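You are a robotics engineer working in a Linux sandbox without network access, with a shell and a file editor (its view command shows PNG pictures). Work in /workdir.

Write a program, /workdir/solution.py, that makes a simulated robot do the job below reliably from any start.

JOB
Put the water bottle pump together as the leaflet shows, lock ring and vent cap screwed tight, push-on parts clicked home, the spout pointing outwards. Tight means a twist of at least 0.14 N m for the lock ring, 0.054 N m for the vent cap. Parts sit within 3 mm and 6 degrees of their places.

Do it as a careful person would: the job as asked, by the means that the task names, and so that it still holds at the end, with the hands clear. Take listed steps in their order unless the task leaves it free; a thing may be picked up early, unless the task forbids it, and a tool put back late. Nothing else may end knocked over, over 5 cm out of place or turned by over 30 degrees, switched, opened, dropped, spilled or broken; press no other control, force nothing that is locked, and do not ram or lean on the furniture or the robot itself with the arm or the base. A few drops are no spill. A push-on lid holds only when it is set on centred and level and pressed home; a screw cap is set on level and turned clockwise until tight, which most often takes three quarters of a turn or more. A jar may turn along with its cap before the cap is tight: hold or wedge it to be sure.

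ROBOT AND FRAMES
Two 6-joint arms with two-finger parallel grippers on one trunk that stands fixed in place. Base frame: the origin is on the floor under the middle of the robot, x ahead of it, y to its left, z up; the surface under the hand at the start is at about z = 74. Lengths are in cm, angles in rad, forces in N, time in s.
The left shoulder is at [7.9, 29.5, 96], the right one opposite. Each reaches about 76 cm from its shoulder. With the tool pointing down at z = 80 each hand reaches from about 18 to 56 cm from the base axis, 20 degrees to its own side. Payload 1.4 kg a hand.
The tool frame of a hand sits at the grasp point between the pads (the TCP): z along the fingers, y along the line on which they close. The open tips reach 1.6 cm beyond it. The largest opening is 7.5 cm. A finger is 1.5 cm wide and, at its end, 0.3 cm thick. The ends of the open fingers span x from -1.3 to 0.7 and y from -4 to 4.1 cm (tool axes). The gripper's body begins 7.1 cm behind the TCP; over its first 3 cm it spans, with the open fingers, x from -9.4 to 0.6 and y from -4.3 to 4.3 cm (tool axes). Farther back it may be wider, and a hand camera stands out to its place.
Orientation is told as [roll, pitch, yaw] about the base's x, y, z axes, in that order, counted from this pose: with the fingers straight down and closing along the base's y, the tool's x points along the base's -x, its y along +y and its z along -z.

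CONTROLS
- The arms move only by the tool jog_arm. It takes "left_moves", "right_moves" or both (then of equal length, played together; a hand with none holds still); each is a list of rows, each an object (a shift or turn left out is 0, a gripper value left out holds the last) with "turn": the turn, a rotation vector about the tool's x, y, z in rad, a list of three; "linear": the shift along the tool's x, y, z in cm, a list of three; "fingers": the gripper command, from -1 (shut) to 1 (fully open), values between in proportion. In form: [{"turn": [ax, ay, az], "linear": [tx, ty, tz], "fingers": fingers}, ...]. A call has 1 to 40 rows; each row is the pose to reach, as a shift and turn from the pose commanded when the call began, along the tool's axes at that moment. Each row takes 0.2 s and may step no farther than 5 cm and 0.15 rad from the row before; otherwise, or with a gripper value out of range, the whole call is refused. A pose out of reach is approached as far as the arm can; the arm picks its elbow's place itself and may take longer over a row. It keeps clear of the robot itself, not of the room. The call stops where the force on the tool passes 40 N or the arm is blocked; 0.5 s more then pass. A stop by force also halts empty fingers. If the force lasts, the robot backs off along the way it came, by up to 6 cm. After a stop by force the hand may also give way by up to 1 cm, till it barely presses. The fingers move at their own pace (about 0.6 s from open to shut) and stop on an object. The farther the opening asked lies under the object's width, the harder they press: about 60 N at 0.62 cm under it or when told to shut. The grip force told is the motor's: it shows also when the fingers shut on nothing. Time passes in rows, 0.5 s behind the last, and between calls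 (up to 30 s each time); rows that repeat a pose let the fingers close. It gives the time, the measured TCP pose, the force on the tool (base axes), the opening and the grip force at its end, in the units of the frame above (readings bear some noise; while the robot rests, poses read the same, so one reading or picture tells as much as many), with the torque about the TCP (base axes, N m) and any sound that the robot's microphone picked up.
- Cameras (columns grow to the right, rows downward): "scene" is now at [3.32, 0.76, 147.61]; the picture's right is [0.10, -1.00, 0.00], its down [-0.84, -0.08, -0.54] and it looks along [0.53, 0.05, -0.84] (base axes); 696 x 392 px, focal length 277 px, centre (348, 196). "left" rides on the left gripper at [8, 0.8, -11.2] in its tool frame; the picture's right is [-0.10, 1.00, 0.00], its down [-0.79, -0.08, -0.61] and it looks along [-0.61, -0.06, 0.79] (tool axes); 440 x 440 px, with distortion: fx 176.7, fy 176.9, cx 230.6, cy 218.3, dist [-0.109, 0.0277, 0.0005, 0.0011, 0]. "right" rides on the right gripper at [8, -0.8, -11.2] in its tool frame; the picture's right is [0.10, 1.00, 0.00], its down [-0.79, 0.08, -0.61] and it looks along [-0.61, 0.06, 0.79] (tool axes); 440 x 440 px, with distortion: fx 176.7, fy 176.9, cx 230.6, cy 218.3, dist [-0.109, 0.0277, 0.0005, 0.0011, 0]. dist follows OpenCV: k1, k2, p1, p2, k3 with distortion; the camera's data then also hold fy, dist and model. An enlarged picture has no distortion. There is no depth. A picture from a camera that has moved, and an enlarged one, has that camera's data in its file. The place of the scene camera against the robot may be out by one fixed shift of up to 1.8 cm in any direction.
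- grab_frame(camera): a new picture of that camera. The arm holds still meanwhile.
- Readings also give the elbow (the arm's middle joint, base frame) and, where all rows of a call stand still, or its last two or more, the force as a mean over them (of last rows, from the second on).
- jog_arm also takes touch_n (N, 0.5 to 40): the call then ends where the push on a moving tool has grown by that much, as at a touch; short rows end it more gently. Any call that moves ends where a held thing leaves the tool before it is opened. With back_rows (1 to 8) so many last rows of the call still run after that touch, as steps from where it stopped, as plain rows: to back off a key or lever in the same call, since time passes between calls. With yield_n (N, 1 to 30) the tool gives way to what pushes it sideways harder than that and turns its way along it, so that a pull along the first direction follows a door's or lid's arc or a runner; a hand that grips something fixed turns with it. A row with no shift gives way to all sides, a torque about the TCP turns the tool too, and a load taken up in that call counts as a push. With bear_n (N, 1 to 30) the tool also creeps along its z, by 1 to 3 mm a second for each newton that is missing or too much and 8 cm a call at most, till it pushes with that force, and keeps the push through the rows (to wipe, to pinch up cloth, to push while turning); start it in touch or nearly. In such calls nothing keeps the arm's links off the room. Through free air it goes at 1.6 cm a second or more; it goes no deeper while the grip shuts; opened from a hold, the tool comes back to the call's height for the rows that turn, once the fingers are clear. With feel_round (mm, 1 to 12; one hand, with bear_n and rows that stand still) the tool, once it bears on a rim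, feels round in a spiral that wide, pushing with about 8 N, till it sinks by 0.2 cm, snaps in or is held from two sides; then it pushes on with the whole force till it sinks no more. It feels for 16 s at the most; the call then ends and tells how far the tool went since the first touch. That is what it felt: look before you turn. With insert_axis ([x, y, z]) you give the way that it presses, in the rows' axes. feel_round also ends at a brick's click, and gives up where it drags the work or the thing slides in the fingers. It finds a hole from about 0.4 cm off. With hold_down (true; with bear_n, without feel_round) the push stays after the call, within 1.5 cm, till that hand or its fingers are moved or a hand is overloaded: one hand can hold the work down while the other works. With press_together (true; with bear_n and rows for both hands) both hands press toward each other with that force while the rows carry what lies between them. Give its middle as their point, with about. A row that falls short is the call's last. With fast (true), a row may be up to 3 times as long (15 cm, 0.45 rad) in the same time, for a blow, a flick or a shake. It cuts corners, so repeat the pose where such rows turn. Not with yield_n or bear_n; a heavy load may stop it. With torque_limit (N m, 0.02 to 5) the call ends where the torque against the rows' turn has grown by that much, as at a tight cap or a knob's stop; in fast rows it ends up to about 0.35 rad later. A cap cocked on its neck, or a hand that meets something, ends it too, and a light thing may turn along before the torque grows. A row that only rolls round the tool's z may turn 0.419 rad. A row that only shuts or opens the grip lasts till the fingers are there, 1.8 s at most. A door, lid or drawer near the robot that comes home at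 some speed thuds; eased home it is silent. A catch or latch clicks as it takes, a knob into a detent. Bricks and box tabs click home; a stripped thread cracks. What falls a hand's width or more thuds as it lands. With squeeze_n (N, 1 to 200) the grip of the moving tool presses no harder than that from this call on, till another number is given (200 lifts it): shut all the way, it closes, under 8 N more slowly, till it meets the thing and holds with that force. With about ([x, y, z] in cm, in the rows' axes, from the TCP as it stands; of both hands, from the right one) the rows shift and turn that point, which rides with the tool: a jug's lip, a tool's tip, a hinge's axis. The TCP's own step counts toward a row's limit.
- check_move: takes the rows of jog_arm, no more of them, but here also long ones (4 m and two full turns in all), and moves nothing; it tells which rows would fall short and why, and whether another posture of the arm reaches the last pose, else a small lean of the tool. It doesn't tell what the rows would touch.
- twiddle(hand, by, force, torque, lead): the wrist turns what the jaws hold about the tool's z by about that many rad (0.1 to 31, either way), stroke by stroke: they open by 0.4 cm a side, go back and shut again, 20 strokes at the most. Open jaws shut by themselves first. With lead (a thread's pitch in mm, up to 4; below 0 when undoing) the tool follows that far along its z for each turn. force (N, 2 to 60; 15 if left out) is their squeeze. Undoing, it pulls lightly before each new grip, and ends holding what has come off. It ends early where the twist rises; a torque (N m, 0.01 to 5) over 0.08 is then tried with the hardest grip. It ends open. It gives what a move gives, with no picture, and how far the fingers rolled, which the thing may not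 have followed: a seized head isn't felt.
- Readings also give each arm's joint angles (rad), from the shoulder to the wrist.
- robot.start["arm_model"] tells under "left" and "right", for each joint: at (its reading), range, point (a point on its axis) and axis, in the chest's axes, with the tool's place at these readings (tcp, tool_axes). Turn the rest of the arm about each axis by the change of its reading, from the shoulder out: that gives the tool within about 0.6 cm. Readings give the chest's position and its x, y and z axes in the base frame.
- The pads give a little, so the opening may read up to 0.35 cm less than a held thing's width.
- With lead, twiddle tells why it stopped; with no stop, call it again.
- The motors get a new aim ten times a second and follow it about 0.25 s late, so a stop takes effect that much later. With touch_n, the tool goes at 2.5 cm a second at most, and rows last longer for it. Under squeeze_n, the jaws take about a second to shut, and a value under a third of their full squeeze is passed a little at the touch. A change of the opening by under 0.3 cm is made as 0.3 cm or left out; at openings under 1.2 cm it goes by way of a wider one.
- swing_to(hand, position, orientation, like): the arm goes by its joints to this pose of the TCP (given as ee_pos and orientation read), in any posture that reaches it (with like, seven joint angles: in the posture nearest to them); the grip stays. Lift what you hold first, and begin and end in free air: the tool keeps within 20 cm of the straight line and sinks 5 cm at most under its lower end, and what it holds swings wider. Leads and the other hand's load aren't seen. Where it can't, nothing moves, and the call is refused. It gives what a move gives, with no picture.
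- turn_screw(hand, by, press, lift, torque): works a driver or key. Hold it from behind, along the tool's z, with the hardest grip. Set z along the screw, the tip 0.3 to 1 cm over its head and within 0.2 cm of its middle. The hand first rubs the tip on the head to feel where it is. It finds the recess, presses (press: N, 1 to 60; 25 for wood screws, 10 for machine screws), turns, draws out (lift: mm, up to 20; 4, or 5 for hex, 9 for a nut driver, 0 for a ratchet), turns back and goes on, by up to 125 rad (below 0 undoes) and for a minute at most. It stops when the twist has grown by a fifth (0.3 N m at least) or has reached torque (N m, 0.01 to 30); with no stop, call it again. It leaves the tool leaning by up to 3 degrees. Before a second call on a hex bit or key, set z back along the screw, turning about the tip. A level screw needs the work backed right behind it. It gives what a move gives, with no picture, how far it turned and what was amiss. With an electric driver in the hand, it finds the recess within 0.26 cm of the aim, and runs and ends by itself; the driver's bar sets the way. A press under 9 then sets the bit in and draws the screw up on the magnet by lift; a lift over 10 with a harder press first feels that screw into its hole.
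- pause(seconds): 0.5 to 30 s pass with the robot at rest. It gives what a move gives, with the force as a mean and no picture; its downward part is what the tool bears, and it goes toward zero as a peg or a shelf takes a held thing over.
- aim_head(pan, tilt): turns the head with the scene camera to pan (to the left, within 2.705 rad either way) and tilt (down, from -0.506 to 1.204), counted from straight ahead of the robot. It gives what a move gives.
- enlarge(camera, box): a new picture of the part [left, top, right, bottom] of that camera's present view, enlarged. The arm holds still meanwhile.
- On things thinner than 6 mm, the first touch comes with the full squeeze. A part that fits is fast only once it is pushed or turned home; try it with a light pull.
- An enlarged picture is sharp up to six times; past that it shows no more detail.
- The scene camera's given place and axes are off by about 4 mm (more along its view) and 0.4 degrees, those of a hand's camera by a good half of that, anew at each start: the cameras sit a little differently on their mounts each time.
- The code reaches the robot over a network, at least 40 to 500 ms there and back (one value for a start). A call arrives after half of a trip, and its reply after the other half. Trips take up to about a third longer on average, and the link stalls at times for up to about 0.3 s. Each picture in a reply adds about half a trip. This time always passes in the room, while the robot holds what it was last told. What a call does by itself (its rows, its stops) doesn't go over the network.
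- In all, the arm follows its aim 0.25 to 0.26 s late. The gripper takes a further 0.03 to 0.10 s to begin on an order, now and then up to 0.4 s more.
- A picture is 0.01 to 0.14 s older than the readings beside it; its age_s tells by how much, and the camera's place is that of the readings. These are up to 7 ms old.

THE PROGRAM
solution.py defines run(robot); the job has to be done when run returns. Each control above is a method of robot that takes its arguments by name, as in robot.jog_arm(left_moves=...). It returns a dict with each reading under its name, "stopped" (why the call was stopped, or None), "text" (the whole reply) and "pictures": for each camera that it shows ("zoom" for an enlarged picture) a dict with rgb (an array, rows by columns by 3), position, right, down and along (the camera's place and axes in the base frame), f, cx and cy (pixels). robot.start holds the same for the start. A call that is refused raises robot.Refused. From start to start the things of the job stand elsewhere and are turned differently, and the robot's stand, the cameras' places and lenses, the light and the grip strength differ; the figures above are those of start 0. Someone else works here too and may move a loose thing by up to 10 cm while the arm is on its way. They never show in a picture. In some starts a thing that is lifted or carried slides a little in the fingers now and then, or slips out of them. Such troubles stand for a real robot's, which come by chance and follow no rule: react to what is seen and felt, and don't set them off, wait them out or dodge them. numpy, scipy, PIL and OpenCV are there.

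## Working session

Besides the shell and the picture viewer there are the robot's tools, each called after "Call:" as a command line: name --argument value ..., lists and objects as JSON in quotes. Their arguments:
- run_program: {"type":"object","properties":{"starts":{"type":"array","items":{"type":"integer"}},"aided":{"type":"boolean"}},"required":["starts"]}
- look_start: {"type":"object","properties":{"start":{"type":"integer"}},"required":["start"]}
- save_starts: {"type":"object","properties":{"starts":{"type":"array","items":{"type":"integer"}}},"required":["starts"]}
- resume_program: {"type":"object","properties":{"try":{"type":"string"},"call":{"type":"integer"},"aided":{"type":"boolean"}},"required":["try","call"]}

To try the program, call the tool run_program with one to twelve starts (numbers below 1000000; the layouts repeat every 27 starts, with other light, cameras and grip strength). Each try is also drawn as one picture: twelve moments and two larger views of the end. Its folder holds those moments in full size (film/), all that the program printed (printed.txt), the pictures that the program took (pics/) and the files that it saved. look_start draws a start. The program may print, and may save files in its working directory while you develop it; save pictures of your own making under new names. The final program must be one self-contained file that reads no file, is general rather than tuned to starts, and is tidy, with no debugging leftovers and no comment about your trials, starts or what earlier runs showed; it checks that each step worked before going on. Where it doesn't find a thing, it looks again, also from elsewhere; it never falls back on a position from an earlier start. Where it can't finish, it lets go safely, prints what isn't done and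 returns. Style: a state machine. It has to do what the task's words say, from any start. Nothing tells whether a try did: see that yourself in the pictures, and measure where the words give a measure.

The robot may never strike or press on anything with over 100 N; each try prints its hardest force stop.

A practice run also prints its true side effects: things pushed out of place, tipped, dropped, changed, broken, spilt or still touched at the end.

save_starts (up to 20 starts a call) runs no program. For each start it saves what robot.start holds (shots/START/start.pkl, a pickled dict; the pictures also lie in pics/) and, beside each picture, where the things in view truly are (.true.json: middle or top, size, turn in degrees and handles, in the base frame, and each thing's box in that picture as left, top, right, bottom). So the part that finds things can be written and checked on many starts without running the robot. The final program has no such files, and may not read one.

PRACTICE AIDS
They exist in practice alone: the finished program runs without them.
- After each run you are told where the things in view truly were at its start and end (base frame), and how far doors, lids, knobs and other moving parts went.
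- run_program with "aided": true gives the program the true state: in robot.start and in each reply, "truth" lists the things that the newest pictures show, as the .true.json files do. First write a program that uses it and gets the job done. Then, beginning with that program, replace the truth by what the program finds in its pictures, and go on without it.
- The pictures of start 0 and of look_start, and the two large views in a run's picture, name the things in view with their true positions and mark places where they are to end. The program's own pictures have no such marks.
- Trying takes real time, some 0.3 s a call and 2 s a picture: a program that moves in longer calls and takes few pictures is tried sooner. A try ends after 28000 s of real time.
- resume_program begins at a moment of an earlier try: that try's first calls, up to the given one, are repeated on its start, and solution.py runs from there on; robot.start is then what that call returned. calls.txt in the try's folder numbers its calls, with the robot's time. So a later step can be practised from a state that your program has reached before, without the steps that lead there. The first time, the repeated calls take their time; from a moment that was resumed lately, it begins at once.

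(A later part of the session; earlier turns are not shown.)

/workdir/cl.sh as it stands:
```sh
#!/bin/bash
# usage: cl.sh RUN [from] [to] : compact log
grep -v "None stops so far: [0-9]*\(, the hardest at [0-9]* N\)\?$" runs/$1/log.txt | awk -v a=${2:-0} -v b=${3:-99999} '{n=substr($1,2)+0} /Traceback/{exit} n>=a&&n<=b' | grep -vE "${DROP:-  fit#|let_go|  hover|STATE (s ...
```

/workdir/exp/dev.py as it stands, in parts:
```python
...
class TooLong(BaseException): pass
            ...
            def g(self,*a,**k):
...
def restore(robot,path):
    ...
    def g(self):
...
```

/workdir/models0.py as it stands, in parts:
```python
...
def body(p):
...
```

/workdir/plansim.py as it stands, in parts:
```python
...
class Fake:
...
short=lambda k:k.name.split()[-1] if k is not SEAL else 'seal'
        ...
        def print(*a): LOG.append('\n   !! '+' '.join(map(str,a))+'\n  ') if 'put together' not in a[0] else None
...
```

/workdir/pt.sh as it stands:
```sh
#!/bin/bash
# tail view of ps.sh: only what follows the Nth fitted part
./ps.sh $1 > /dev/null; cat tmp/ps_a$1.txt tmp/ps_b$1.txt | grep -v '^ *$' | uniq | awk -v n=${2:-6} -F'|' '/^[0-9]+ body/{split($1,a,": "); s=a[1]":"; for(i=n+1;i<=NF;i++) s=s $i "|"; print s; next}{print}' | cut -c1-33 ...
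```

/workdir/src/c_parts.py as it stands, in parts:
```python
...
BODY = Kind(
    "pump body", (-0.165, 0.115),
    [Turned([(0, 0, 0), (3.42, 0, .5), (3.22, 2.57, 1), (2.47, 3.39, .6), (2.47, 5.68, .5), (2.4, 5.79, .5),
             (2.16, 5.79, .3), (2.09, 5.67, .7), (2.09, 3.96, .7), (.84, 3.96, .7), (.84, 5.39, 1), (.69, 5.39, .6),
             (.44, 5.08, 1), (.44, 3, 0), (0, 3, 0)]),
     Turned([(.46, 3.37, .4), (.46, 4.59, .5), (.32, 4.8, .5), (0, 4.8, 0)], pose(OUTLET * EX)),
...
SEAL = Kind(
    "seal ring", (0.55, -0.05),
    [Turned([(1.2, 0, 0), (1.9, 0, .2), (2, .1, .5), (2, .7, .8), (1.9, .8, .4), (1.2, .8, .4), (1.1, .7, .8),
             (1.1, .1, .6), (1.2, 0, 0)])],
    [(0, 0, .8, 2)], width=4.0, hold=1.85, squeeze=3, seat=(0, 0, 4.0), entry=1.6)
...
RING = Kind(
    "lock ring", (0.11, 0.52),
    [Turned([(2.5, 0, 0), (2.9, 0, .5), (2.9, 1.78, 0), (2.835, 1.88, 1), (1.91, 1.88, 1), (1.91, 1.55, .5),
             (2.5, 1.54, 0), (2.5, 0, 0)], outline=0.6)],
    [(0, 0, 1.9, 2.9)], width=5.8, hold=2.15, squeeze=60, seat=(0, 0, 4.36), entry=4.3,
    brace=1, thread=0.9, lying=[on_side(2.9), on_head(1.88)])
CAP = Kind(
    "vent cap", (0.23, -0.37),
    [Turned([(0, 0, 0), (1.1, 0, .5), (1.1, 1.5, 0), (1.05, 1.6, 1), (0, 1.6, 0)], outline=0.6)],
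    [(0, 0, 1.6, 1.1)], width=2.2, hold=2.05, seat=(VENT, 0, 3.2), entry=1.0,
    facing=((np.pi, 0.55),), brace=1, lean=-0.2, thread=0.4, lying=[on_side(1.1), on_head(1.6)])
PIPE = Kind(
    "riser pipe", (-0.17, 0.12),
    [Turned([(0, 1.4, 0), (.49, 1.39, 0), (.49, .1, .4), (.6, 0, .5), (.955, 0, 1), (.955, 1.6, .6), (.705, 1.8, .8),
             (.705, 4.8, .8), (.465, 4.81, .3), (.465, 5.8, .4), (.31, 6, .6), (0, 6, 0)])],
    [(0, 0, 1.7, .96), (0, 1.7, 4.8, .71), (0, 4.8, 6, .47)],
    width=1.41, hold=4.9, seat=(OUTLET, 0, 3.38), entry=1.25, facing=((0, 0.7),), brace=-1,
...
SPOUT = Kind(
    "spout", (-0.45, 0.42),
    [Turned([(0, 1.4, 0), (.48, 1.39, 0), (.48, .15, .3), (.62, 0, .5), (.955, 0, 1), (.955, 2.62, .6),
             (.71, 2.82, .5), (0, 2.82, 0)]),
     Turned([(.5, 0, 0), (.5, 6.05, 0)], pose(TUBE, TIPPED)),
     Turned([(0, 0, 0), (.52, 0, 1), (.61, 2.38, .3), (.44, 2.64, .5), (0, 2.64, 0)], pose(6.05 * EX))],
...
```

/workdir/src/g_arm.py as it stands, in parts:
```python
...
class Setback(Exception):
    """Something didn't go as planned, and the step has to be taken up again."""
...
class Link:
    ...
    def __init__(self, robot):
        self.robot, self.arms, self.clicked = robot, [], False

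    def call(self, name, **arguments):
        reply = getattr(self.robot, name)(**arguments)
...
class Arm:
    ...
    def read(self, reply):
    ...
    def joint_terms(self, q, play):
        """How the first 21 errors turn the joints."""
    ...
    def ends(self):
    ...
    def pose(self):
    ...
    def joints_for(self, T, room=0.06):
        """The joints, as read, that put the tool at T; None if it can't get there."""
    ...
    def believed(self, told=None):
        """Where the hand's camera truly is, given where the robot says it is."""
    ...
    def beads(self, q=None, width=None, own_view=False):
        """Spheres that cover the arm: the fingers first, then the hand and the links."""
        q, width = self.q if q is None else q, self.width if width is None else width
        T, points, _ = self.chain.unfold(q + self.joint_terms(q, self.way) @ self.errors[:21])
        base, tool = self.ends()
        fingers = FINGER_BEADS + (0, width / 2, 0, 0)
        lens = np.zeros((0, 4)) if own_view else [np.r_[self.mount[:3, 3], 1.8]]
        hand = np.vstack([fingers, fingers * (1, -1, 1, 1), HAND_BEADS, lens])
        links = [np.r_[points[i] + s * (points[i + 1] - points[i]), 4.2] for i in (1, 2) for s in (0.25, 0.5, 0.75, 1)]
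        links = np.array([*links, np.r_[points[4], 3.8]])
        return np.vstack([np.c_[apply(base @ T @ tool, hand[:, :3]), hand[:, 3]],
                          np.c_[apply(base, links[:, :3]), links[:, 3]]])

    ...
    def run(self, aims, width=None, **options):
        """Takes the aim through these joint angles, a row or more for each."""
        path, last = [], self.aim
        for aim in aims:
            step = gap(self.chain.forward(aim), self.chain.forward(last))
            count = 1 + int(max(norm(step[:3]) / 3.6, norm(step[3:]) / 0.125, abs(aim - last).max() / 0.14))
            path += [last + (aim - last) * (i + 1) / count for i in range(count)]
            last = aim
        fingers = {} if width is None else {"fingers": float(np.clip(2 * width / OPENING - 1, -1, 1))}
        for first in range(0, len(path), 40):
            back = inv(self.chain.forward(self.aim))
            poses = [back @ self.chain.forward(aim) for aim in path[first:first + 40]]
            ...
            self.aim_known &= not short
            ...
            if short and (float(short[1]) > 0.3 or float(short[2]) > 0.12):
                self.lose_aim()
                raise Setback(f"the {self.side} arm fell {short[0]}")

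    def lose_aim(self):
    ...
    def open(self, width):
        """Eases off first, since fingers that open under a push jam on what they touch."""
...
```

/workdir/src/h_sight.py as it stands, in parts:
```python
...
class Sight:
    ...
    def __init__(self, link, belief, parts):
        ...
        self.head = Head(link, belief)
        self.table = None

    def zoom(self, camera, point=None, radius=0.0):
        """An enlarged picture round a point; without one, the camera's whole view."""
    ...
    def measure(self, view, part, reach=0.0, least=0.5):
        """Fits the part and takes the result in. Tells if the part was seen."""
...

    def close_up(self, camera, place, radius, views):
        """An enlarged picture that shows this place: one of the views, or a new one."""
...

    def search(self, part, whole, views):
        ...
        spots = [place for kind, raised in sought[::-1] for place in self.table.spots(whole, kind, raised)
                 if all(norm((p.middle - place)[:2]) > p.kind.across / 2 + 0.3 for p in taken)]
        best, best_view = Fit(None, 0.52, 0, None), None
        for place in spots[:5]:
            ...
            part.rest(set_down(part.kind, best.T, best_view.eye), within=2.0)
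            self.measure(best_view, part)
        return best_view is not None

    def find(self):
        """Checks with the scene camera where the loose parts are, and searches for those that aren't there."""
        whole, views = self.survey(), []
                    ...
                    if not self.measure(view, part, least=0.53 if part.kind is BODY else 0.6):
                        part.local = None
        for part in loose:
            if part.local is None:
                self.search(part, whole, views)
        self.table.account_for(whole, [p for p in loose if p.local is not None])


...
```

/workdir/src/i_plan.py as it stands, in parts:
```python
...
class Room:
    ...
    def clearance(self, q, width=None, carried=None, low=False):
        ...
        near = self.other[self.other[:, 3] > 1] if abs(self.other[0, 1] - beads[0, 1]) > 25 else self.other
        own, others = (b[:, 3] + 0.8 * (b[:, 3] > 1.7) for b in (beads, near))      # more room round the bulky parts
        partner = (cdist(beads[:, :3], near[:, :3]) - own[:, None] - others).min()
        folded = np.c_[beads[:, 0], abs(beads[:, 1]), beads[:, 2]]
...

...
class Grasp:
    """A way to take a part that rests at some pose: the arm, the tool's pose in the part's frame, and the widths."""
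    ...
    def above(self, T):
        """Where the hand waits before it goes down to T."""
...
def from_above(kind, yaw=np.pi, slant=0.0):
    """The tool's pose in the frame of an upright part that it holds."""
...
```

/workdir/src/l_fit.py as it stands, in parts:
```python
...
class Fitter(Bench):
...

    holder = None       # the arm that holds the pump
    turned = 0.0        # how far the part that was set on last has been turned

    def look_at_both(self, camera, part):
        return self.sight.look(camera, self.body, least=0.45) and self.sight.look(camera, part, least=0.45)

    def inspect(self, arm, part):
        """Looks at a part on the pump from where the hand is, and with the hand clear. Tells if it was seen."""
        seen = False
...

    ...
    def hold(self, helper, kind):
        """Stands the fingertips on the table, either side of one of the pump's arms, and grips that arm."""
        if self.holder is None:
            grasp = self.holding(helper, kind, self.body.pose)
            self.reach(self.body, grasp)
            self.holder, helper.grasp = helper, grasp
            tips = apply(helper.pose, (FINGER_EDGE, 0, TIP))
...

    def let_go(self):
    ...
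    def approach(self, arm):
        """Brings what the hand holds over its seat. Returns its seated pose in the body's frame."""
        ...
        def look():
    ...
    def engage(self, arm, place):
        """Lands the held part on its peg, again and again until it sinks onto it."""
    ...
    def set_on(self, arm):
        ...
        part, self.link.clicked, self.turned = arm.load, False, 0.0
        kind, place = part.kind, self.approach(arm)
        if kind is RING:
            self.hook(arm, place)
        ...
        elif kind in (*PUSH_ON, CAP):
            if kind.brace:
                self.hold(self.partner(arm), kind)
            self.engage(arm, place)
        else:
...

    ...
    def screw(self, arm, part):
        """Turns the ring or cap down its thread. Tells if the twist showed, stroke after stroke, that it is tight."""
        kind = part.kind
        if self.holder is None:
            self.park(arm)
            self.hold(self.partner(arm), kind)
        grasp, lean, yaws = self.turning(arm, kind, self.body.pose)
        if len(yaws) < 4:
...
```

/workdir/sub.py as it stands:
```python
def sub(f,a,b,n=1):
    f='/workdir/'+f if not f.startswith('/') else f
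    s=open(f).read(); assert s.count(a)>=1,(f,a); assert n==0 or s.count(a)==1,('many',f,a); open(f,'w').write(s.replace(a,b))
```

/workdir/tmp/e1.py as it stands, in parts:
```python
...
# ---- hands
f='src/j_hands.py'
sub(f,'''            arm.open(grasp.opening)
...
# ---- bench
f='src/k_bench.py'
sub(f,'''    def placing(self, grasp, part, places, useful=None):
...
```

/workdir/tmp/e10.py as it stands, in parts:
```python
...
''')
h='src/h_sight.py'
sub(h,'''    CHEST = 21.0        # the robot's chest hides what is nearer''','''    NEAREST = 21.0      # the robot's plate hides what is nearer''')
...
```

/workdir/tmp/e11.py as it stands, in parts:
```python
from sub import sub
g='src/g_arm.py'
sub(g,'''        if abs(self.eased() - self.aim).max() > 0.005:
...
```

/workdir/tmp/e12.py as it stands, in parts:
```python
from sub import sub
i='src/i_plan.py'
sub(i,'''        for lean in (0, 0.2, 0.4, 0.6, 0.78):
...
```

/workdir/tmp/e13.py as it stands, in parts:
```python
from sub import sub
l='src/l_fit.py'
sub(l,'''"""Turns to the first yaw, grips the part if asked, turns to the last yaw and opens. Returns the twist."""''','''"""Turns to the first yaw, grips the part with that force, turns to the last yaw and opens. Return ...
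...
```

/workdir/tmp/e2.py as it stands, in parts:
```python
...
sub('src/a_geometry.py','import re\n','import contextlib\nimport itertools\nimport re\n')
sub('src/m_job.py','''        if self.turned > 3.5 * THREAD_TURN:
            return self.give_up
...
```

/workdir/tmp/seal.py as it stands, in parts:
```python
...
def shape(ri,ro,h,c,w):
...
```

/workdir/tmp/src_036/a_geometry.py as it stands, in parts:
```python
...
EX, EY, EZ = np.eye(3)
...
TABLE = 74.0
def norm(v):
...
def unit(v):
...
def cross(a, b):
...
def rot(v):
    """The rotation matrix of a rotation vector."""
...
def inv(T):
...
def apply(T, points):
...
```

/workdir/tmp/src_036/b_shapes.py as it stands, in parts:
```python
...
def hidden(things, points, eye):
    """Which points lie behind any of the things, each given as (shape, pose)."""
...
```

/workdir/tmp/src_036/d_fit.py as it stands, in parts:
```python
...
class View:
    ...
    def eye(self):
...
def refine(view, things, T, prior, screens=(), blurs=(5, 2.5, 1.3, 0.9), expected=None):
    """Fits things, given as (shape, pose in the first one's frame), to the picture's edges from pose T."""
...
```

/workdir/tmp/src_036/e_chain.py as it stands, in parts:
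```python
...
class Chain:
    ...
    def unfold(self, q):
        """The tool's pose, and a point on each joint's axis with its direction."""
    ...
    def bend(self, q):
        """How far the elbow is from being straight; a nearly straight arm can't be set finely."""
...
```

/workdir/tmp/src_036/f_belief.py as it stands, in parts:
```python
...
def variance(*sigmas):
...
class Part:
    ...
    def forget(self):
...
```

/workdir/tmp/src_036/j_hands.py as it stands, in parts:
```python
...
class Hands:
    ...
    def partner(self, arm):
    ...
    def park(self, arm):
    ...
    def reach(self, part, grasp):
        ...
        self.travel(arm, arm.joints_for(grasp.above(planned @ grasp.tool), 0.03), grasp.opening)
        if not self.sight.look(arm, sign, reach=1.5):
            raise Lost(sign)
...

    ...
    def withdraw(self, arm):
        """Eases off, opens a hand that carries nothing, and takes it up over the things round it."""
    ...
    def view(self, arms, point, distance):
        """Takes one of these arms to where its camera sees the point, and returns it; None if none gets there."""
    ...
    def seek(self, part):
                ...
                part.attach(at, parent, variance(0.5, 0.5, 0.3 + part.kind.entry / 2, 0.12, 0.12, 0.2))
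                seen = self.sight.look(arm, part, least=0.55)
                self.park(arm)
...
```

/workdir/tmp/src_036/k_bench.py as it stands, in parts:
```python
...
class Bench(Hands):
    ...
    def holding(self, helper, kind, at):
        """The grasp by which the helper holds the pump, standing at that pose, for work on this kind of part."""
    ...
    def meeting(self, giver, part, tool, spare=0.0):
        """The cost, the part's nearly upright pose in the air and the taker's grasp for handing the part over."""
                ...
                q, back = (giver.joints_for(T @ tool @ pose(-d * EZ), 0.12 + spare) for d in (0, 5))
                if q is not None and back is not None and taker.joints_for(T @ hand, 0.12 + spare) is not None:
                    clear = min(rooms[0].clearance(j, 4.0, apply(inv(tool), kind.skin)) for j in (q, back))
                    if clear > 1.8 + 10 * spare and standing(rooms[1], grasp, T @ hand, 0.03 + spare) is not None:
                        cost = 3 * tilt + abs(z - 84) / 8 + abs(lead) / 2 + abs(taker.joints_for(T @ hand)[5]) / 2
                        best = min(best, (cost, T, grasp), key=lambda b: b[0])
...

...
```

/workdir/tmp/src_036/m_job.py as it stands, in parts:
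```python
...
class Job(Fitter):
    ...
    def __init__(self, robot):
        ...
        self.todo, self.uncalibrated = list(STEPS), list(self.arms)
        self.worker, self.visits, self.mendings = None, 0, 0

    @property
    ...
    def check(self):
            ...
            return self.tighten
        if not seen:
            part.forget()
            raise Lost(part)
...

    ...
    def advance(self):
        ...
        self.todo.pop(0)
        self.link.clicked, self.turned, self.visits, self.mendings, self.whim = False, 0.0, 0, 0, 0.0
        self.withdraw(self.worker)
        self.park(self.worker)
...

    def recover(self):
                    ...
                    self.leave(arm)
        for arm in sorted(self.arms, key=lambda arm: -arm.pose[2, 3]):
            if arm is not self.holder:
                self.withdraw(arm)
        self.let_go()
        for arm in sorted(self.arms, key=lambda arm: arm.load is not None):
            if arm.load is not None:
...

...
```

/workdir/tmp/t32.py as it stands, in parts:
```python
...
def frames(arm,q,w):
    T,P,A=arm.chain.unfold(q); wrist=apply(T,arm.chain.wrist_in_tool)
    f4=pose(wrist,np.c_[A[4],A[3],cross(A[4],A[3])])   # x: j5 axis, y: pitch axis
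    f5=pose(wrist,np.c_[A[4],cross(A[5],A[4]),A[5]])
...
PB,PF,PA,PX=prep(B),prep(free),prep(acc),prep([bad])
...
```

```bash
cd /workdir && cat > tmp/t33.py <<'EOF'
exec(open('/workdir/tmp/t32.py').read().split("x0=np.array")[0])
def beads(F,x):
    f3,f4,f5,T,b=F; b=b.copy()
    b[-1]=np.r_[apply(f4,(x[0],0,x[1])),x[2]]
    b[-2,3]=x[6]; b[-15,3]=x[7]
    return np.vstack([b,np.r_[apply(f4,(x[3],0,x[4])),x[5]]])
def dist(P,x):
    out=[]
    for a,b in P:
        a,b=beads(a,x),beads(b,x); out.append((cdist(a[:,:3],b[:,:3])-a[:,3:]-b[:,3]).min()-x[8])
    return np.array(out)
for x0 in ([7,0,3.3, 5,6,3.5, 4.2,4.2,.5],[7,0,3.3, 1,4,3.5, 4.2,4.2,.5]):
    x0=np.array(x0,float)
    s=least_squares(lambda x:np.r_[dist(PB,x),3*dist(PX,x),np.minimum(dist(PF,x),0),np.minimum(dist(PA[::4],x),0),.3*(x-x0)],x0,loss='soft_l1',f_scale=.5,max_nfev=25)
    x=s.x; print(x); print(np.percentile(dist(PB,x),[0,5,25,50,75,95,100]),dist(PX,x),np.percentile(dist(PA,x),[0,1,5,25,50]))
EOF
time python tmp/t33.py
```

```text
1796
[[-37.35  -0.     2.48]
 [-34.13  -0.     5.7 ]
 [-17.14  -0.    25.9 ]
 [  0.    -0.     7.39]
 [  3.96  -0.    -0.  ]
 [ -0.     2.27  -2.71]]
[ 6.65 -1.04  4.59  6.3   4.12  1.42  7.42  1.5  -1.6 ]
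[-4.68 -1.65 -0.45  0.12  0.78  2.21  5.74] [0.45] [-0.4   0.21  0.67  2.    2.97]
[ 6.79 -0.9   4.52 -6.8   0.92  3.44  6.29  1.28 -1.45]
[-5.01 -1.06 -0.32  0.13  0.61  1.37  3.44] [0.32] [-0.55  0.09  0.6   1.84  2.69]
real	0m22.784s
user	0m22.923s
sys	0m0.052s
```

```bash
cd /workdir && cat > tmp/t34.py <<'EOF'
exec(open('/workdir/tmp/t32.py').read().split("x0=np.array")[0])
def beads(F,x):
    f3,f4,f5,T,b=F; b=b.copy()
    b[-1]=np.r_[apply(f4,(x[0],0,0)),x[1]]
    b[-2,3]=x[2]
    b[:,3]+=x[3]*(b[:,3]>1.7)
    return b
def dist(P,x):
    out=[]
    for a,b in P:
        a,b=beads(a,x),beads(b,x); out.append((cdist(a[:,:3],b[:,:3])-a[:,3:]-b[:,3]).min())
    return np.array(out)
for x in ([3.96,3.8,4.2,.8],[6.5,3.6,4.2,.8],[6.5,3.6,5,.8],[6.5,3.8,5.5,.4],[6.5,3.6,5.5,.8],[5.5,4.2,5.5,.6],[7,3.5,6,.3]):
    b,a=dist(PB,x),dist(PA,x); print(x,'missed %.2f'%(b>.5).mean(),'max %.1f'%b.max(),'bad',dist(PX,x),'lost %.3f %.3f'%((a<.5).mean(),(a<1.5).mean()))
EOF
time python tmp/t34.py | tail -7
```

```text
[3.96, 3.8, 4.2, 0.8] missed 0.35 max 4.3 bad [1.64] lost 0.117 0.451
[6.5, 3.6, 4.2, 0.8] missed 0.17 max 4.3 bad [-0.31] lost 0.274 0.550
[6.5, 3.6, 5, 0.8] missed 0.15 max 3.5 bad [-0.31] lost 0.274 0.550
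[6.5, 3.8, 5.5, 0.4] missed 0.18 max 3.8 bad [-0.11] lost 0.192 0.492
[6.5, 3.6, 5.5, 0.8] missed 0.14 max 3.3 bad [-0.31] lost 0.274 0.550
[5.5, 4.2, 5.5, 0.6] missed 0.17 max 3.5 bad [0.1] lost 0.243 0.527
[7, 3.5, 6, 0.3] missed 0.18 max 4.1 bad [-0.09] lost 0.163 0.459
real	0m3.791s
user	0m3.950s
sys	0m0.044s
```

```bash
cd /workdir && DROP='let_go|station' W=200 ./cl.sh 037_start12 886 894; DROP='let_go|station' W=200 ./cl.sh 037_start12 992 1001;  DROP='let_go|station' W=200 ./cl.sh 037_start12 1028 1036; cat > tmp/t35.py <<'EOF'
exec(open('/workdir/off.py').read())
for n in (893,930,966):
    H=restore(None,'/workdir/runs/037_start12/cp/%d_recover.pkl'%n); L,R=H.arms; p=H.parts[SPOUT]
    print(n,'giver q',R.q,'part',p.pose[:3,3],p.pose[:3,2],'tool',inv(p.local)[:3,:3].round(2).tolist())
    T=p.pose@from_above(SPOUT); g=Grasp(L,pose(TABLE*EZ),pose(TABLE*EZ)@from_above(SPOUT),SPOUT.width,TABLE+SPOUT.height)
    print('  ',L.joints_for(T,-1),L.joints_for(g.above(T),-1),L.chain.low,L.chain.high)
    plan=H.meeting(R,p,inv(p.local)); 
    if plan: T=plan[1][0]; print('   replan',plan[0],T[:3,3],T[:3,2],R.joints_for(T@inv(p.local)),L.joints_for(g.above(T@from_above(SPOUT))))
EOF
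python tmp/t35.py
```

```text
886 hover r 2 calls; miss [-0.02 -0.09  0.01] [-0.   0.3 -0.2] up 27 lag [ 3 20  1 -5 -9 -5]
887 descend [ 0.    0.05 -0.05  0.04 -0.33  0.13] F [-2.  0.  3. -5.  3. -1.]
889 hand_over right
890 fit#308 r spout 0.87 197 [-0.03 -0.1   0.13] [-0.2  0.5  0.2]
892 fit#309 r spout 0.80 242 [0.16 0.25 0.44] [ 1.6 -0.7  0.2]
893 fit#310 s spout 0.78 159 [0.53 0.03 0.06] [-0.6 -1.6  0.4]
893 take spout left 0.00
893 TROUBLE Setback("out of the left arm's reach") travel < reach < take < hand_over < bring < fetch
893 STATE recover spout
992 descend [-0.07  0.08 -0.13 -0.36  0.39  0.4 ] F [-1. -0.  2.  6.  9.  0.]
994 hand_over right
995 fit#350 r spout 0.87 206 [-0.1  -0.03  0.2 ] [-0.3  0.3  0.5]
997 fit#351 r spout 0.75 242 [0.26 0.32 0.52] [ 1.3 -0.4  0.4]
998 fit#352 s spout 0.80 153 [ 0.34 -0.17 -0.02] [-0.5 -1.8  0.3]
998 take spout left 0.00
1000 fit#353 l spout 0.41 211 [-0.8   0.63 -0.26] [-1.3 -3.5  1.2]
1000 TROUBLE Lost('the spout is not where it was') reach < take < hand_over < bring < fetch
1000 STATE recover spout
1028 descend [-0.06  0.09 -0.11 -0.43  0.34  0.72] F [-1. -1.  3.  8.  2.  0.]
1030 hand_over right
1031 fit#363 r spout 0.86 215 [-0.08 -0.03  0.11] [0.3 0.3 0.5]
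1033 fit#364 r spout 0.76 249 [0.16 0.26 0.44] [ 1.3 -0.7  0.4]
1034 fit#365 s spout 0.80 168 [ 0.24 -0.07 -0.07] [-0.7 -1.   0.4]
1034 take spout left 0.00
1036 fit#366 l spout 0.71 208 [-0.07 -0.13 -0.37] [-2.1 -0.3  0.1]
893 giver q [ 0.48  0.72  2.39 -1.23  0.71 -1.78] part [46.85  0.42 83.46] [0.09 0.19 0.98] tool [[-1.0, -0.02, 0.06], [-0.06, 0.02, -1.0], [0.01, -1.0, -0.02]]
   [0.54 1.12 0.61 1.27 1.4  0.27] None [-2.58 -1.54  0.03 -1.54  0.03 -2.06] [3.02 2.06 3.05 1.54 3.11 2.06]
   replan 1.1498675344907614 [47.  0. 84.] [0.05 0.21 0.98] [ 0.48  0.69  2.4  -1.2   0.7  -1.83] [0.54 1.06 0.53 1.37 1.4  0.27]
930 giver q [ 0.49  0.71  2.4  -1.21  0.71 -1.78] part [46.61  0.4  83.34] [0.09 0.2  0.98] tool [[-1.0, -0.02, 0.05], [-0.05, 0.03, -1.0], [0.01, -1.0, -0.03]]
   [0.54 1.1  0.64 1.25 1.4  0.28] [0.53 1.18 0.32 1.51 1.4  0.27] [-2.58 -1.54  0.03 -1.54  0.03 -2.06] [3.02 2.06 3.05 1.54 3.11 2.06]
   replan 1.155038644712028 [47.  0. 84.] [0.05 0.21 0.98] [ 0.48  0.69  2.4  -1.18  0.71 -1.84] [0.54 1.06 0.53 1.37 1.41 0.28]
966 giver q [ 0.48  0.71  2.4  -1.21  0.7  -1.79] part [46.58  0.14 83.23] [0.09 0.2  0.98] tool [[-1.0, -0.02, 0.05], [-0.05, 0.03, -1.0], [0.02, -1.0, -0.03]]
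   [0.55 1.11 0.64 1.25 1.4  0.29] [0.54 1.19 0.3  1.51 1.4  0.28] [-2.58 -1.54  0.03 -1.54  0.03 -2.06] [3.02 2.06 3.05 1.54 3.11 2.06]
   replan 1.1567376497915312 [47.  0. 84.] [0.05 0.21 0.98] [ 0.47  0.69  2.4  -1.18  0.71 -1.84] [0.54 1.06 0.53 1.37 1.41 0.28]
```

```bash
cd /workdir && cp -r src tmp/src_037 && cat > tmp/p40.py <<'EOF'
from sub import sub
# 1: the ends of the body
sub('src/h_sight.py','''        self.table = None

    def zoom''','''        self.table, self.sure_of_ends = None, 0.0

    def zoom''')
sub('src/h_sight.py','''    def close_up(self, camera, place, radius, views):''','''    def tell_ends(self, view, body):
        """The body looks much alike from both ends. Weighs how well its arms fit either way round, and turns it if need be."""
        borne = [part for part in self.parts if part.parent is body]
        if all(part.kind not in (CAP, PIPE, SPOUT) for part in borne):
            view.frame, flip = view.camera.believed(view.told), pose(R=rot(np.pi * EZ))
            screens = [*self.screens(view.camera, body), (BODY.shape[:1], body.pose), *((p.kind.shape, p.pose) for p in borne)]
            prior = np.linalg.inv(variance([0.05] * 3, 0.005, 0.005, 0.05))
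            same, other = (refine(view, [(BODY.shape[1:], np.eye(4))], T, prior, screens, (2.5, 1.3, 0.9)).score
                           for T in (body.pose, body.pose @ flip))
            self.sure_of_ends = min(self.sure_of_ends + same - other, 0.6)
            if self.sure_of_ends < 0:
                body.local, self.sure_of_ends = body.local @ flip, -self.sure_of_ends

    def close_up(self, camera, place, radius, views):''')
sub('src/h_sight.py','''                 if all(norm((p.middle - place)[:2]) > p.kind.across / 2 + 0.3 for p in taken)]''',
'''                 if all(norm((p.middle - place)[:2]) > p.kind.across / 2 + 0.3 for p in taken)
                 and not hidden([(BODY.shape[:1], p.pose) for p in taken if p.kind is BODY], place[None], whole.eye)[0]]''')
sub('src/h_sight.py','''            self.measure(best_view, part)
''','''            self.measure(best_view, part)
            if part.kind is BODY:
                self.sure_of_ends = 0.03
                self.tell_ends(best_view, part)
''')
sub('src/h_sight.py','''                        part.local = None
        for part in loose:''','''                        part.local = None
                    elif part.kind is BODY:
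                        self.tell_ends(view, part)
        for part in loose:''')
# 2: hold first; arms that meet
sub('src/l_fit.py','''        if self.holder is None:
            grasp = self.holding(helper, kind, self.body.pose)''','''        if self.holder is None:
            self.park(self.partner(helper))
            grasp = self.holding(helper, kind, self.body.pose)''')
sub('src/l_fit.py','''        kind, place = part.kind, self.approach(arm)
''','''        kind = part.kind
        if kind.brace and kind is not RING:
            self.hold(self.partner(arm), kind)
        place = self.approach(arm)
''')
sub('src/l_fit.py','''            if kind.brace:
                self.hold(self.partner(arm), kind)
            self.engage(arm, place)''','''            self.engage(arm, place)''')
sub('src/l_fit.py','''        if self.holder is None:
            self.park(arm)
            self.hold(self.partner(arm), kind)
        grasp, lean''','''        self.hold(self.partner(arm), kind)
        grasp, lean''')
sub('src/m_job.py','''        for arm in sorted(self.arms, key=lambda arm: -arm.pose[2, 3]):
            if arm is not self.holder:
                self.withdraw(arm)
        self.let_go()
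''','''        for arm in sorted(self.arms, key=lambda arm: (arm is self.holder, -arm.pose[2, 3])):
            with contextlib.suppress(Setback):      # the other arm may have to make way first
                if arm is self.holder:
                    self.let_go()
                self.withdraw(arm)
                self.park(arm)
        for arm in self.arms:
            self.withdraw(arm)
''')
sub('src/m_job.py','''        self.link.clicked, self.turned, self.visits, self.mendings, self.whim = False, 0.0, 0, 0, 0.0
''','''        self.link.clicked, self.link.berth = False, 0.0
        self.turned, self.visits, self.mendings, self.whim = 0.0, 0, 0, 0.0
''')
sub('src/g_arm.py','''        self.robot, self.arms, self.clicked = robot, [], False
''','''        self.robot, self.arms, self.clicked = robot, [], False
        self.berth = 0.0        # more room between the arms, once the robot has found them too close
''')
sub('src/g_arm.py','''                self.lose_aim()
                raise Setback(f"the {self.side} arm fell {short[0]}")''','''                self.lose_aim()
                self.link.berth = min(self.link.berth + 0.6 * ("other arm" in reply["text"]), 1.8)
                raise Setback(f"the {self.side} arm fell {short[0]}")''')
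sub('src/i_plan.py','''        own, others = (b[:, 3] + 0.8 * (b[:, 3] > 1.7) for b in (beads, near))      # more room round the bulky parts
''','''        own, others = (b[:, 3] + (0.8 + self.arm.link.berth) * (b[:, 3] > 1.7) for b in (beads, near))
''')
sub('src/g_arm.py','''        T, points, _ = self.chain.unfold(q + self.joint_terms(q, self.way) @ self.errors[:21])''','''        T, points, axes = self.chain.unfold(q + self.joint_terms(q, self.way) @ self.errors[:21])''')
sub('src/g_arm.py','''np.r_[points[4], 3.8]])''','''np.r_[points[4] + 2 * axes[4], 3.6]])''')
# 3: hand-over
sub('src/k_bench.py','''                if q is not None and back is not None and taker.joints_for(T @ hand, 0.12 + spare) is not None:
''','''                down, up = (taker.joints_for(S, 0.12 + spare) for S in (T @ hand, grasp.above(T @ hand)))
                if all(j is not None for j in (q, back, down, up)) and taker.chain.bend(up) > 0.55:
''')
sub('src/k_bench.py','''abs(taker.joints_for(T @ hand)[5]) / 2''','''abs(down[5]) / 2''')
sub('src/j_hands.py','''        if not self.sight.look(arm, sign, reach=1.5):''','''        if not self.sight.look(arm, sign, reach=1.5, least=0.38 if isinstance(part.parent, Arm) else 0.5):''')
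# 4: the seal in the shade
sub('src/l_fit.py','''    turned = 0.0        # how far the part that was set on last has been turned

    def look_at_both(self, camera, part):
        return self.sight.look(camera, self.body, least=0.45) and self.sight.look(camera, part, least=0.45)
''','''    turned = 0.0        # how far the part that was set on last has been turned
    mendings = 0        # how often it has been put right

    def look_at_both(self, camera, part):
        least = 0.33 if part.kind is SEAL and self.mendings else 0.45       # pressed into the neck, it lies in the shade
        return self.sight.look(camera, self.body, least=0.45) and self.sight.look(camera, part, least=least)
''')
sub('src/m_job.py','''        self.worker, self.visits, self.mendings = None, 0, 0
''','''        self.worker, self.visits = None, 0
''')
sub('src/m_job.py','''        if not seen:
            part.forget()''','''        if not seen and kind is SEAL and not self.mendings:
            return self.mend
        if not seen:
            part.forget()''')
sub('src/j_hands.py','''                seen = self.sight.look(arm, part, least=0.55)''','''                seen = self.sight.look(arm, part, least=0.42 if part.kind is SEAL else 0.55)''')
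EOF
PYTHONPATH=.:$PYTHONPATH python tmp/p40.py && ./mk.sh exp/dev.py && python - <<'EOF'
exec(open('/workdir/off.py').read())
H=restore(None,'/workdir/runs/037_start17/cp/900_fit.pkl')
for a in H.arms:
    T,P,A=a.chain.unfold(a.q); w=apply(T,a.chain.wrist_in_tool); print((P[4]-w)@A[4])
EOF
cat ps.sh; time ./pt.sh 0 5
```

```text
3.9570694295514435
-3.9478378227134976
#!/bin/bash
# usage: ps.sh seed
export OMP_NUM_THREADS=1 OPENBLAS_NUM_THREADS=1
timeout 560 python plansim.py $1 0 1 2 3 4 5 6 7 8 9 > tmp/ps_a$1.txt 2>&1 &
timeout 560 python plansim.py $1 10 11 12 13 14 15 16 17 18 19 > tmp/ps_b$1.txt 2>&1; wait
cat tmp/ps_a$1.txt tmp/ps_b$1.txt | grep -v '^ *$' | uniq | cut -c1-520
0 body(49,1) 20s DONE: cap:R ->(32,-10,179) cap:L span1.1 | body:L ->(36,14,72) pipe:R pipe:L | spout:R(0.5) spout:L | top:R ->(32,-4,-43) top:L ||
1 body(45,-16) 19s DONE: cap:L(0.8) ->(38,28,-157) cap:L span1.1 | body:R ->(42,-17,-70) pipe:L pipe:R | spout:L(0.2) spout:R | top:R(0.4) ->(40,-36,34) top:R ||
2 body(59,0) 25s DONE: cap:L(0.4) ->(40,28,-32) cap:L span1.1 | body:L ->(42,4,43) pipe:R(0.2) pipe:L | spout:L spout:R ->(39,-8,131) spout:L | top:L(0.8) ->(42,28,149) top:L ||
3 body(57,-11) 22s DONE: cap:R(0.8) ->(44,22,-135) cap:L span1.1 | body:L ->(40,-3,-45) pipe:R(0.5) pipe:L ->(36,8,12) pipe:R | spout:R(0.7) spout:L ->(38,8,-168) spout:R | top:L(0.8) ->(48,-22,-21) top:R ||
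4 body(49,1) 19s DONE: cap:R ->(38,-4,44) cap:L span1.1 | body:L ->(38,-3,-46) pipe:L ->(39,27,-105) pipe:L pipe:R | spout:R(0.7) spout:L ->(39,8,-131) spout:R | top:R(0.6) ->(40,-34,103) top:R ||
5 body(42,-12) 27s DONE: cap:L span1.1 | body:L ->(37,-6,-48) pipe:L(0.2) pipe:R | spout:L(0.2) spout:R | top:R ||
6 body(52,-11) 16s DONE: cap:L span1.1 | body:L ->(40,12,51) pipe:L(0.7) pipe:R ->(36,-8,21) pipe:L | spout:R ->(37,-36,67) spout:R spout:L | top:L ||
7 body(39,2) 21s DONE: cap:R(0.8) ->(48,18,43) cap:L span1.1 | body:L ->(40,4,45) pipe:R pipe:L | spout:R(0.5) spout:L | top:L ||
8 body(39,26) 25s DONE: cap:L span0.9 | body:L ->(44,10,63) pipe:L(0.5) ->(37,25,-109) pipe:L pipe:R ->(28,2,-13) pipe:L | spout:R(0.2) spout:L | top:R(0.4) ->(26,2,129) top:L ||
9 body(51,-16) 20s DONE: cap:L span0.9 | body:L ->(40,12,51) pipe:R(0.5) pipe:L | spout:R spout:L | top:R ->(36,-8,40) top:L ||
10 body(34,-12) 29s DONE: cap:L span1.1 | body:L ->(35,8,51) pipe:R(0.5) pipe:L | spout:R(0.2) spout:L | top:R ->(34,-8,69) top:L ||
11 body(34,-19) 23s DONE: cap:L span1.1 | body:R ->(36,-8,-51) pipe:L(0.5) pipe:R | spout:L(0.5) spout:R | top:R ||
12 body(37,-14) 21s DONE: cap:L span1.1 | body:L ->(40,-4,-45) pipe:R pipe:L ->(36,8,-1) pipe:R | spout:R(0.8) ->(35,17,-63) spout:L spout:R | top:R(0.4) ->(38,-36,79) top:R ||
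13 body(35,4) 1s FAIL:
   !! fetch: no way to bring the seal ring
   !! Not done: seal ring, valve ball, valve cage, bellows, lock ring, vent cap, riser pipe, spout, press top
14 body(52,6) 33s DONE: cap:R(0.2) ->(32,-4,118) cap:L span1.0 | body:L ->(38,3,46) pipe:L pipe:R ->(30,-4,-21) pipe:L | spout:R ->(34,-20,96) spout:R spout:L | top:L(0.6) ->(38,24,106) top:L ||
15 body(53,1) 23s DONE: cap:L span1.1 | body:L ->(42,16,69) pipe:R(0.5) pipe:L | spout:R ->(40,-31,-80) spout:R(0.2) spout:L | top:R(0.8) ->(38,-6,-62) top:L ||
16 body(53,-15) 16s DONE: cap:L span1.1 | body:L ->(36,-3,-48) pipe:R pipe:L ->(36,8,-36) pipe:R | spout:R(0.7) spout:L ->(38,8,-168) spout:R | top:R ||
17 body(46,30) 31s DONE: cap:L span1.1 | body:L ->(40,-6,-46) pipe:L(0.5) pipe:R | spout:R ->(38,-35,70) spout:R(0.2) spout:L ->(36,6,-168) spout:R | top:R ||
18 body(55,5) 19s DONE: cap:L span1.1 | body:R ->(38,-10,-51) pipe:L(0.7) pipe:R | spout:R(0.7) spout:L ->(40,4,-173) spout:R | top:R ||
19 body(51,0) 31s DONE: cap:R ->(34,-8,-36) cap:L span0.9 | body:L ->(36,5,50) pipe:R(0.2) pipe:L | spout:R(0.5) ->(33,-16,-52) spout:R(0.2) spout:L | top:L ||
real	3m52.111s
user	7m26.855s
sys	0m0.388s
```

```bash
cd /workdir && python - <<'EOF'
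import sys; sys.path.insert(0,'.')
from sub import sub
sub('src/g_arm.py','''np.r_[points[4] + 2 * axes[4], 3.6]])''','''np.r_[points[4], 3.8]])''')
sub('src/g_arm.py','''        T, points, axes = self.chain.unfold(q + self.joint_terms(q, self.way) @ self.errors[:21])''','''        T, points, _ = self.chain.unfold(q + self.joint_terms(q, self.way) @ self.errors[:21])''')
sub('tmp/t32.py','''    f4=pose(wrist,np.c_[A[4],A[3],cross(A[4],A[3])])''','''    m=unit(P[4]-wrist); u=unit(P[3]-wrist); f4=pose(wrist,np.c_[m,cross(u,m),u])''')
EOF
cat > tmp/t33.py <<'EOF'
exec(open('/workdir/tmp/t32.py').read().split("x0=np.array")[0])
def beads(F,x):
    f3,f4,f5,T,b=F; b=b.copy()
    b[-1]=np.r_[apply(f4,(x[0],0,x[1])),x[2]]
    b[-2,3]=x[3]; b[-15,3]=x[4]; b[-10,3]=x[5]
    return b
def dist(P,x):
    out=[]
    for a,b in P:
        a,b=beads(a,x),beads(b,x); out.append((cdist(a[:,:3],b[:,:3])-a[:,3:]-b[:,3]).min()-x[6])
    return np.array(out)
for x0 in ([7,0,3.3, 4.2,4.2,1.8,.5],):
    x0=np.array(x0,float)
    s=least_squares(lambda x:np.r_[dist(PB,x),3*dist(PX,x),np.minimum(dist(PF,x),0),np.minimum(dist(PA[::4],x),0),.3*(x-x0)],x0,loss='soft_l1',f_scale=.5,max_nfev=25)
    x=s.x; print(x); print(np.percentile(dist(PB,x),[0,5,25,50,75,95,100]),dist(PX,x),np.percentile(dist(PA,x),[0,1,5,25,50]))
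def beads(F,x):
    f3,f4,f5,T,b=F; b=b.copy()
    b[-1]=np.r_[apply(f4,(x[0],0,0)),x[1]]
    b[-2,3]=x[2]; b[-15,3]=x[4]
    b[:,3]+=x[3]*(b[:,3]>1.7)
    return b
for x in ([3.96,3.8,4.2,.8,4.2],[6.5,3.4,4.2,.8,4.2],[6.5,3.4,4.8,.8,3.5],[6.5,3.6,5.,.4,3.5],[6,3.4,4.6,.6,3.5],[7,3.,4.6,.6,3.5]):
    x=np.r_[x,0,0]; b,a=dist(PB,x),dist(PA,x); print(x,'missed %.2f'%(b>.5).mean(),'max %.1f'%b.max(),'bad',dist(PX,x),'lost %.3f %.3f'%((a<.5).mean(),(a<1.5).mean()))
EOF
time python tmp/t33.py | tail -8
```

```text
[ 6.91 -0.62  4.18  5.75  1.13  1.85 -1.3 ]
[-1.6  -1.03 -0.32  0.12  0.7   1.48  3.35] [0.55] [-0.7   0.27  0.87  1.67  2.56]
[3.96 3.8  4.2  0.8  4.2  0.   0.  ] missed 0.21 max 2.4 bad [0.28] lost 0.813 0.945
[6.5 3.4 4.2 0.8 4.2 0.  0. ] missed 0.02 max 1.1 bad [-1.84] lost 0.851 0.953
[6.5 3.4 4.8 0.8 3.5 0.  0. ] missed 0.02 max 1.1 bad [-1.14] lost 0.698 0.929
[6.5 3.6 5.  0.4 3.5 0.  0. ] missed 0.04 max 1.6 bad [-0.54] lost 0.450 0.834
[6.  3.4 4.6 0.6 3.5 0.  0. ] missed 0.06 max 1.7 bad [-0.24] lost 0.510 0.889
[7.  3.  4.6 0.6 3.5 0.  0. ] missed 0.05 max 1.5 bad [-0.83] lost 0.546 0.891
real	0m8.675s
user	0m8.131s
sys	0m0.123s
```

```bash
cd /workdir && sed -i 's/b\[-15,3\]/b[-14,3]/' tmp/t33.py && python tmp/t33.py | tail -8
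```

```text
[ 6.87 -0.6   4.21  5.73  4.23  1.83 -1.32]
[-1.58 -1.03 -0.35  0.13  0.7   1.5   3.34] [0.57] [-0.68  0.29  0.88  1.65  2.56]
[3.96 3.8  4.2  0.8  4.2  0.   0.  ] missed 0.28 max 2.4 bad [1.64] lost 0.117 0.492
[6.5 3.4 4.2 0.8 4.2 0.  0. ] missed 0.05 max 1.4 bad [-0.11] lost 0.344 0.622
[6.5 3.4 4.8 0.8 3.5 0.  0. ] missed 0.04 max 1.4 bad [-0.11] lost 0.344 0.622
[6.5 3.6 5.  0.4 3.5 0.  0. ] missed 0.06 max 1.6 bad [0.09] lost 0.218 0.530
[6.  3.4 4.6 0.6 3.5 0.  0. ] missed 0.10 max 1.7 bad [0.49] lost 0.194 0.526
[7.  3.  4.6 0.6 3.5 0.  0. ] missed 0.09 max 1.6 bad [0.11] lost 0.224 0.538
```

```bash
cd /workdir && python - <<'EOF'
import sys; sys.path.insert(0,'.')
from sub import sub
sub('src/g_arm.py','''        links = np.array([*links, np.r_[points[4], 3.8]])''','''        motor = points[4] + 2.5 * unit(points[4] - apply(T, self.chain.wrist_in_tool))
        links = np.array([*links, np.r_[motor, 3.3]])''')
sub('src/i_plan.py','''(0.8 + self.arm.link.berth)''','''(0.7 + self.arm.link.berth)''')
EOF
./mk.sh exp/dev.py; time ./pt.sh 0 4
```

```text
0 body(49,1) 18s DONE: ring:R span0.8 | cap:R span1.0 | body:R ->(37,-16,-72) pipe:R pipe:L ->(44,0,30) pipe:R | spout:R(0.5) spout:L ->(35,4,-131) spout:R(0.2) | top:R ||
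1 body(45,-16) 23s DONE: ring:L(0.4) ->(36,2,87) ring:R span0.8 | cap:R(0.4) ->(38,-36,118) cap:R span0.9 | body:R ->(42,-18,-70) pipe:L pipe:R | spout:L(0.2) spout:R | top:R(0.4) ->(40,-36,34) top:R ||
2 body(59,0) 21s DONE: ring:L(0.6) ->(40,-6,-41) ring:R span0.9 | cap:R span1.1 | body:R ->(42,-5,-44) pipe:R(0.2) pipe:L ->(38,6,-2) pipe:R | spout:L(0.2) spout:R | top:R ||
3 body(57,-11) 21s DONE: ring:L span0.8 | cap:R ->(36,2,63) cap:L span1.0 | body:L ->(40,-4,-45) pipe:R(0.5) pipe:L ->(36,8,12) pipe:R | spout:R(0.7) spout:L ->(38,8,-168) spout:R | top:L(0.8) ->(48,-22,-21) top:R ||
4 body(49,1) 22s DONE: ring:L(0.4) ->(38,-4,-117) ring:R span0.8 | cap:R span1.0 | body:R ->(38,-4,-46) pipe:L ->(39,27,-105) pipe:L pipe:R | spout:R(0.7) spout:L ->(39,8,-131) spout:R(0.2) | top:R(0.6) ->(40,-34,103) top:R ||
5 body(42,-12) 28s DONE: ring:L(0.8) ->(38,-6,-156) ring:R span0.8 | cap:L(0.4) ->(38,-4,-23) cap:R span1.0 | body:R ->(39,-12,-51) pipe:L(0.2) pipe:R | spout:L(0.2) spout:R | top:R ||
6 body(52,-11) 29s DONE: ring:R(0.8) ->(40,-34,-118) ring:R span0.8 | cap:L ->(36,8,141) cap:R span0.9 | body:R ->(40,-12,-51) pipe:L(0.7) pipe:R | spout:R(0.8) ->(40,15,-68) spout:L(0.2) spout:R | top:R ||
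7 body(39,2) 29s DONE: ring:R(0.6) ->(34,0,4) ring:L span0.8 | cap:R(0.8) ->(30,-4,41) cap:L span0.9 | body:L ->(38,2,45) pipe:R(0.5) pipe:L | spout:R(0.5) spout:L | top:L ||
8 body(39,26) 26s DONE: ring:L(0.6) ->(48,36,-87) ring:L span0.8 | cap:L span1.0 | body:L ->(42,7,46) pipe:L(0.5) ->(37,25,-109) pipe:L pipe:R ->(26,2,-10) pipe:L | spout:R(0.2) spout:L | top:R(0.4) ->(28,-2,140) top:L ||
9 body(51,-16) 18s DONE: ring:L ->(40,-4,-125) ring:R span0.8 | cap:R span1.0 | body:R ->(42,-8,-46) pipe:R(0.5) pipe:L ->(36,8,-21) pipe:R | spout:R spout:L ->(42,6,-134) spout:R(0.2) | top:R ||
10 body(34,-12) 29s DONE: ring:R span0.8 | cap:R span0.9 | body:R ->(38,-16,-72) pipe:L(0.5) pipe:R | spout:L(0.2) spout:R | top:R ||
11 body(34,-19) 26s DONE: ring:R span0.8 | cap:R span0.9 | body:R ->(40,-12,-51) pipe:L(0.5) pipe:R | spout:L(0.5) spout:R | top:R ||
12 body(37,-14) 29s DONE: ring:L ->(38,-2,-35) ring:R span0.8 | cap:L ->(36,-2,129) cap:R span0.9 | body:R ->(42,-8,-46) pipe:R pipe:L ->(38,6,-36) pipe:R | spout:R(0.8) ->(35,16,-66) spout:L(0.2) spout:R | top:R(0.4) ->(38,-36,62) top:R ||
13 body(35,4) 1s FAIL:
   !! fetch: no way to bring the seal ring
   !! Not done: seal ring, valve ball, valve cage, bellows, lock ring, vent cap, riser pipe, spout, press top
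14 body(52,6) 30s DONE: ring:R span0.8 | cap:R span0.9 | body:R ->(37,3,46) pipe:L pipe:R ->(30,-4,-21) pipe:L | spout:R ->(34,-20,96) spout:R spout:L | top:L(0.6) ->(38,24,106) top:L ||
15 body(53,1) 24s DONE: ring:L span0.8 | cap:L span1.1 | body:L ->(42,16,69) pipe:R(0.5) pipe:L | spout:R ->(40,-31,-80) spout:R(0.2) spout:L | top:R(0.8) ->(38,-6,-62) top:L ||
16 body(53,-15) 27s DONE: ring:R span0.8 | cap:R span1.0 | body:R ->(36,-3,-48) pipe:R pipe:L ->(36,8,-36) pipe:R | spout:R(0.7) spout:L ->(38,8,-168) spout:R | top:R ||
17 body(46,30) 35s DONE: ring:L(0.4) ->(46,12,-132) ring:L span0.9 | cap:L span1.1 | body:L ->(40,-6,-46) pipe:L(0.5) pipe:R | spout:R ->(38,-35,70) spout:R(0.2) spout:L ->(36,6,-168) spout:R | top:R ||
18 body(55,5) 21s DONE: ring:R(0.6) ->(48,6,118) ring:L span0.8 | cap:L span1.0 | body:L ->(38,3,46) pipe:R pipe:L | spout:R(0.2) spout:L | top:L ||
19 body(51,0) 43s DONE: ring:L ->(36,4,-96) ring:R span0.8 | cap:R span0.9 | body:R ->(38,6,48) pipe:R(0.2) pipe:L | spout:R(0.5) ->(33,-16,-52) spout:R(0.2) spout:L | top:L ||
real	4m28.864s
user	8m25.054s
sys	0m0.585s
```

```bash
cd /workdir && grep -c "hook right" runs/03[4-7]*/log.txt | grep -v ':0'; echo; grep -c "hook left" runs/03[4-7]*/log.txt | grep -v ':0' | wc -l
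```

```text
runs/035_start0/log.txt:2
runs/035_start1/log.txt:1
runs/035_start3/log.txt:1
runs/035_start4/log.txt:1
runs/035_start5/log.txt:2
runs/035_start6/log.txt:2
runs/036_start10/log.txt:1
runs/036_start11/log.txt:1
runs/036_start14/log.txt:1
runs/036_start9/log.txt:1
runs/037_start0/log.txt:1
runs/037_start17/log.txt:1
runs/037_start19/log.txt:1
runs/037_start2/log.txt:1
runs/037_start5/log.txt:1

7
```

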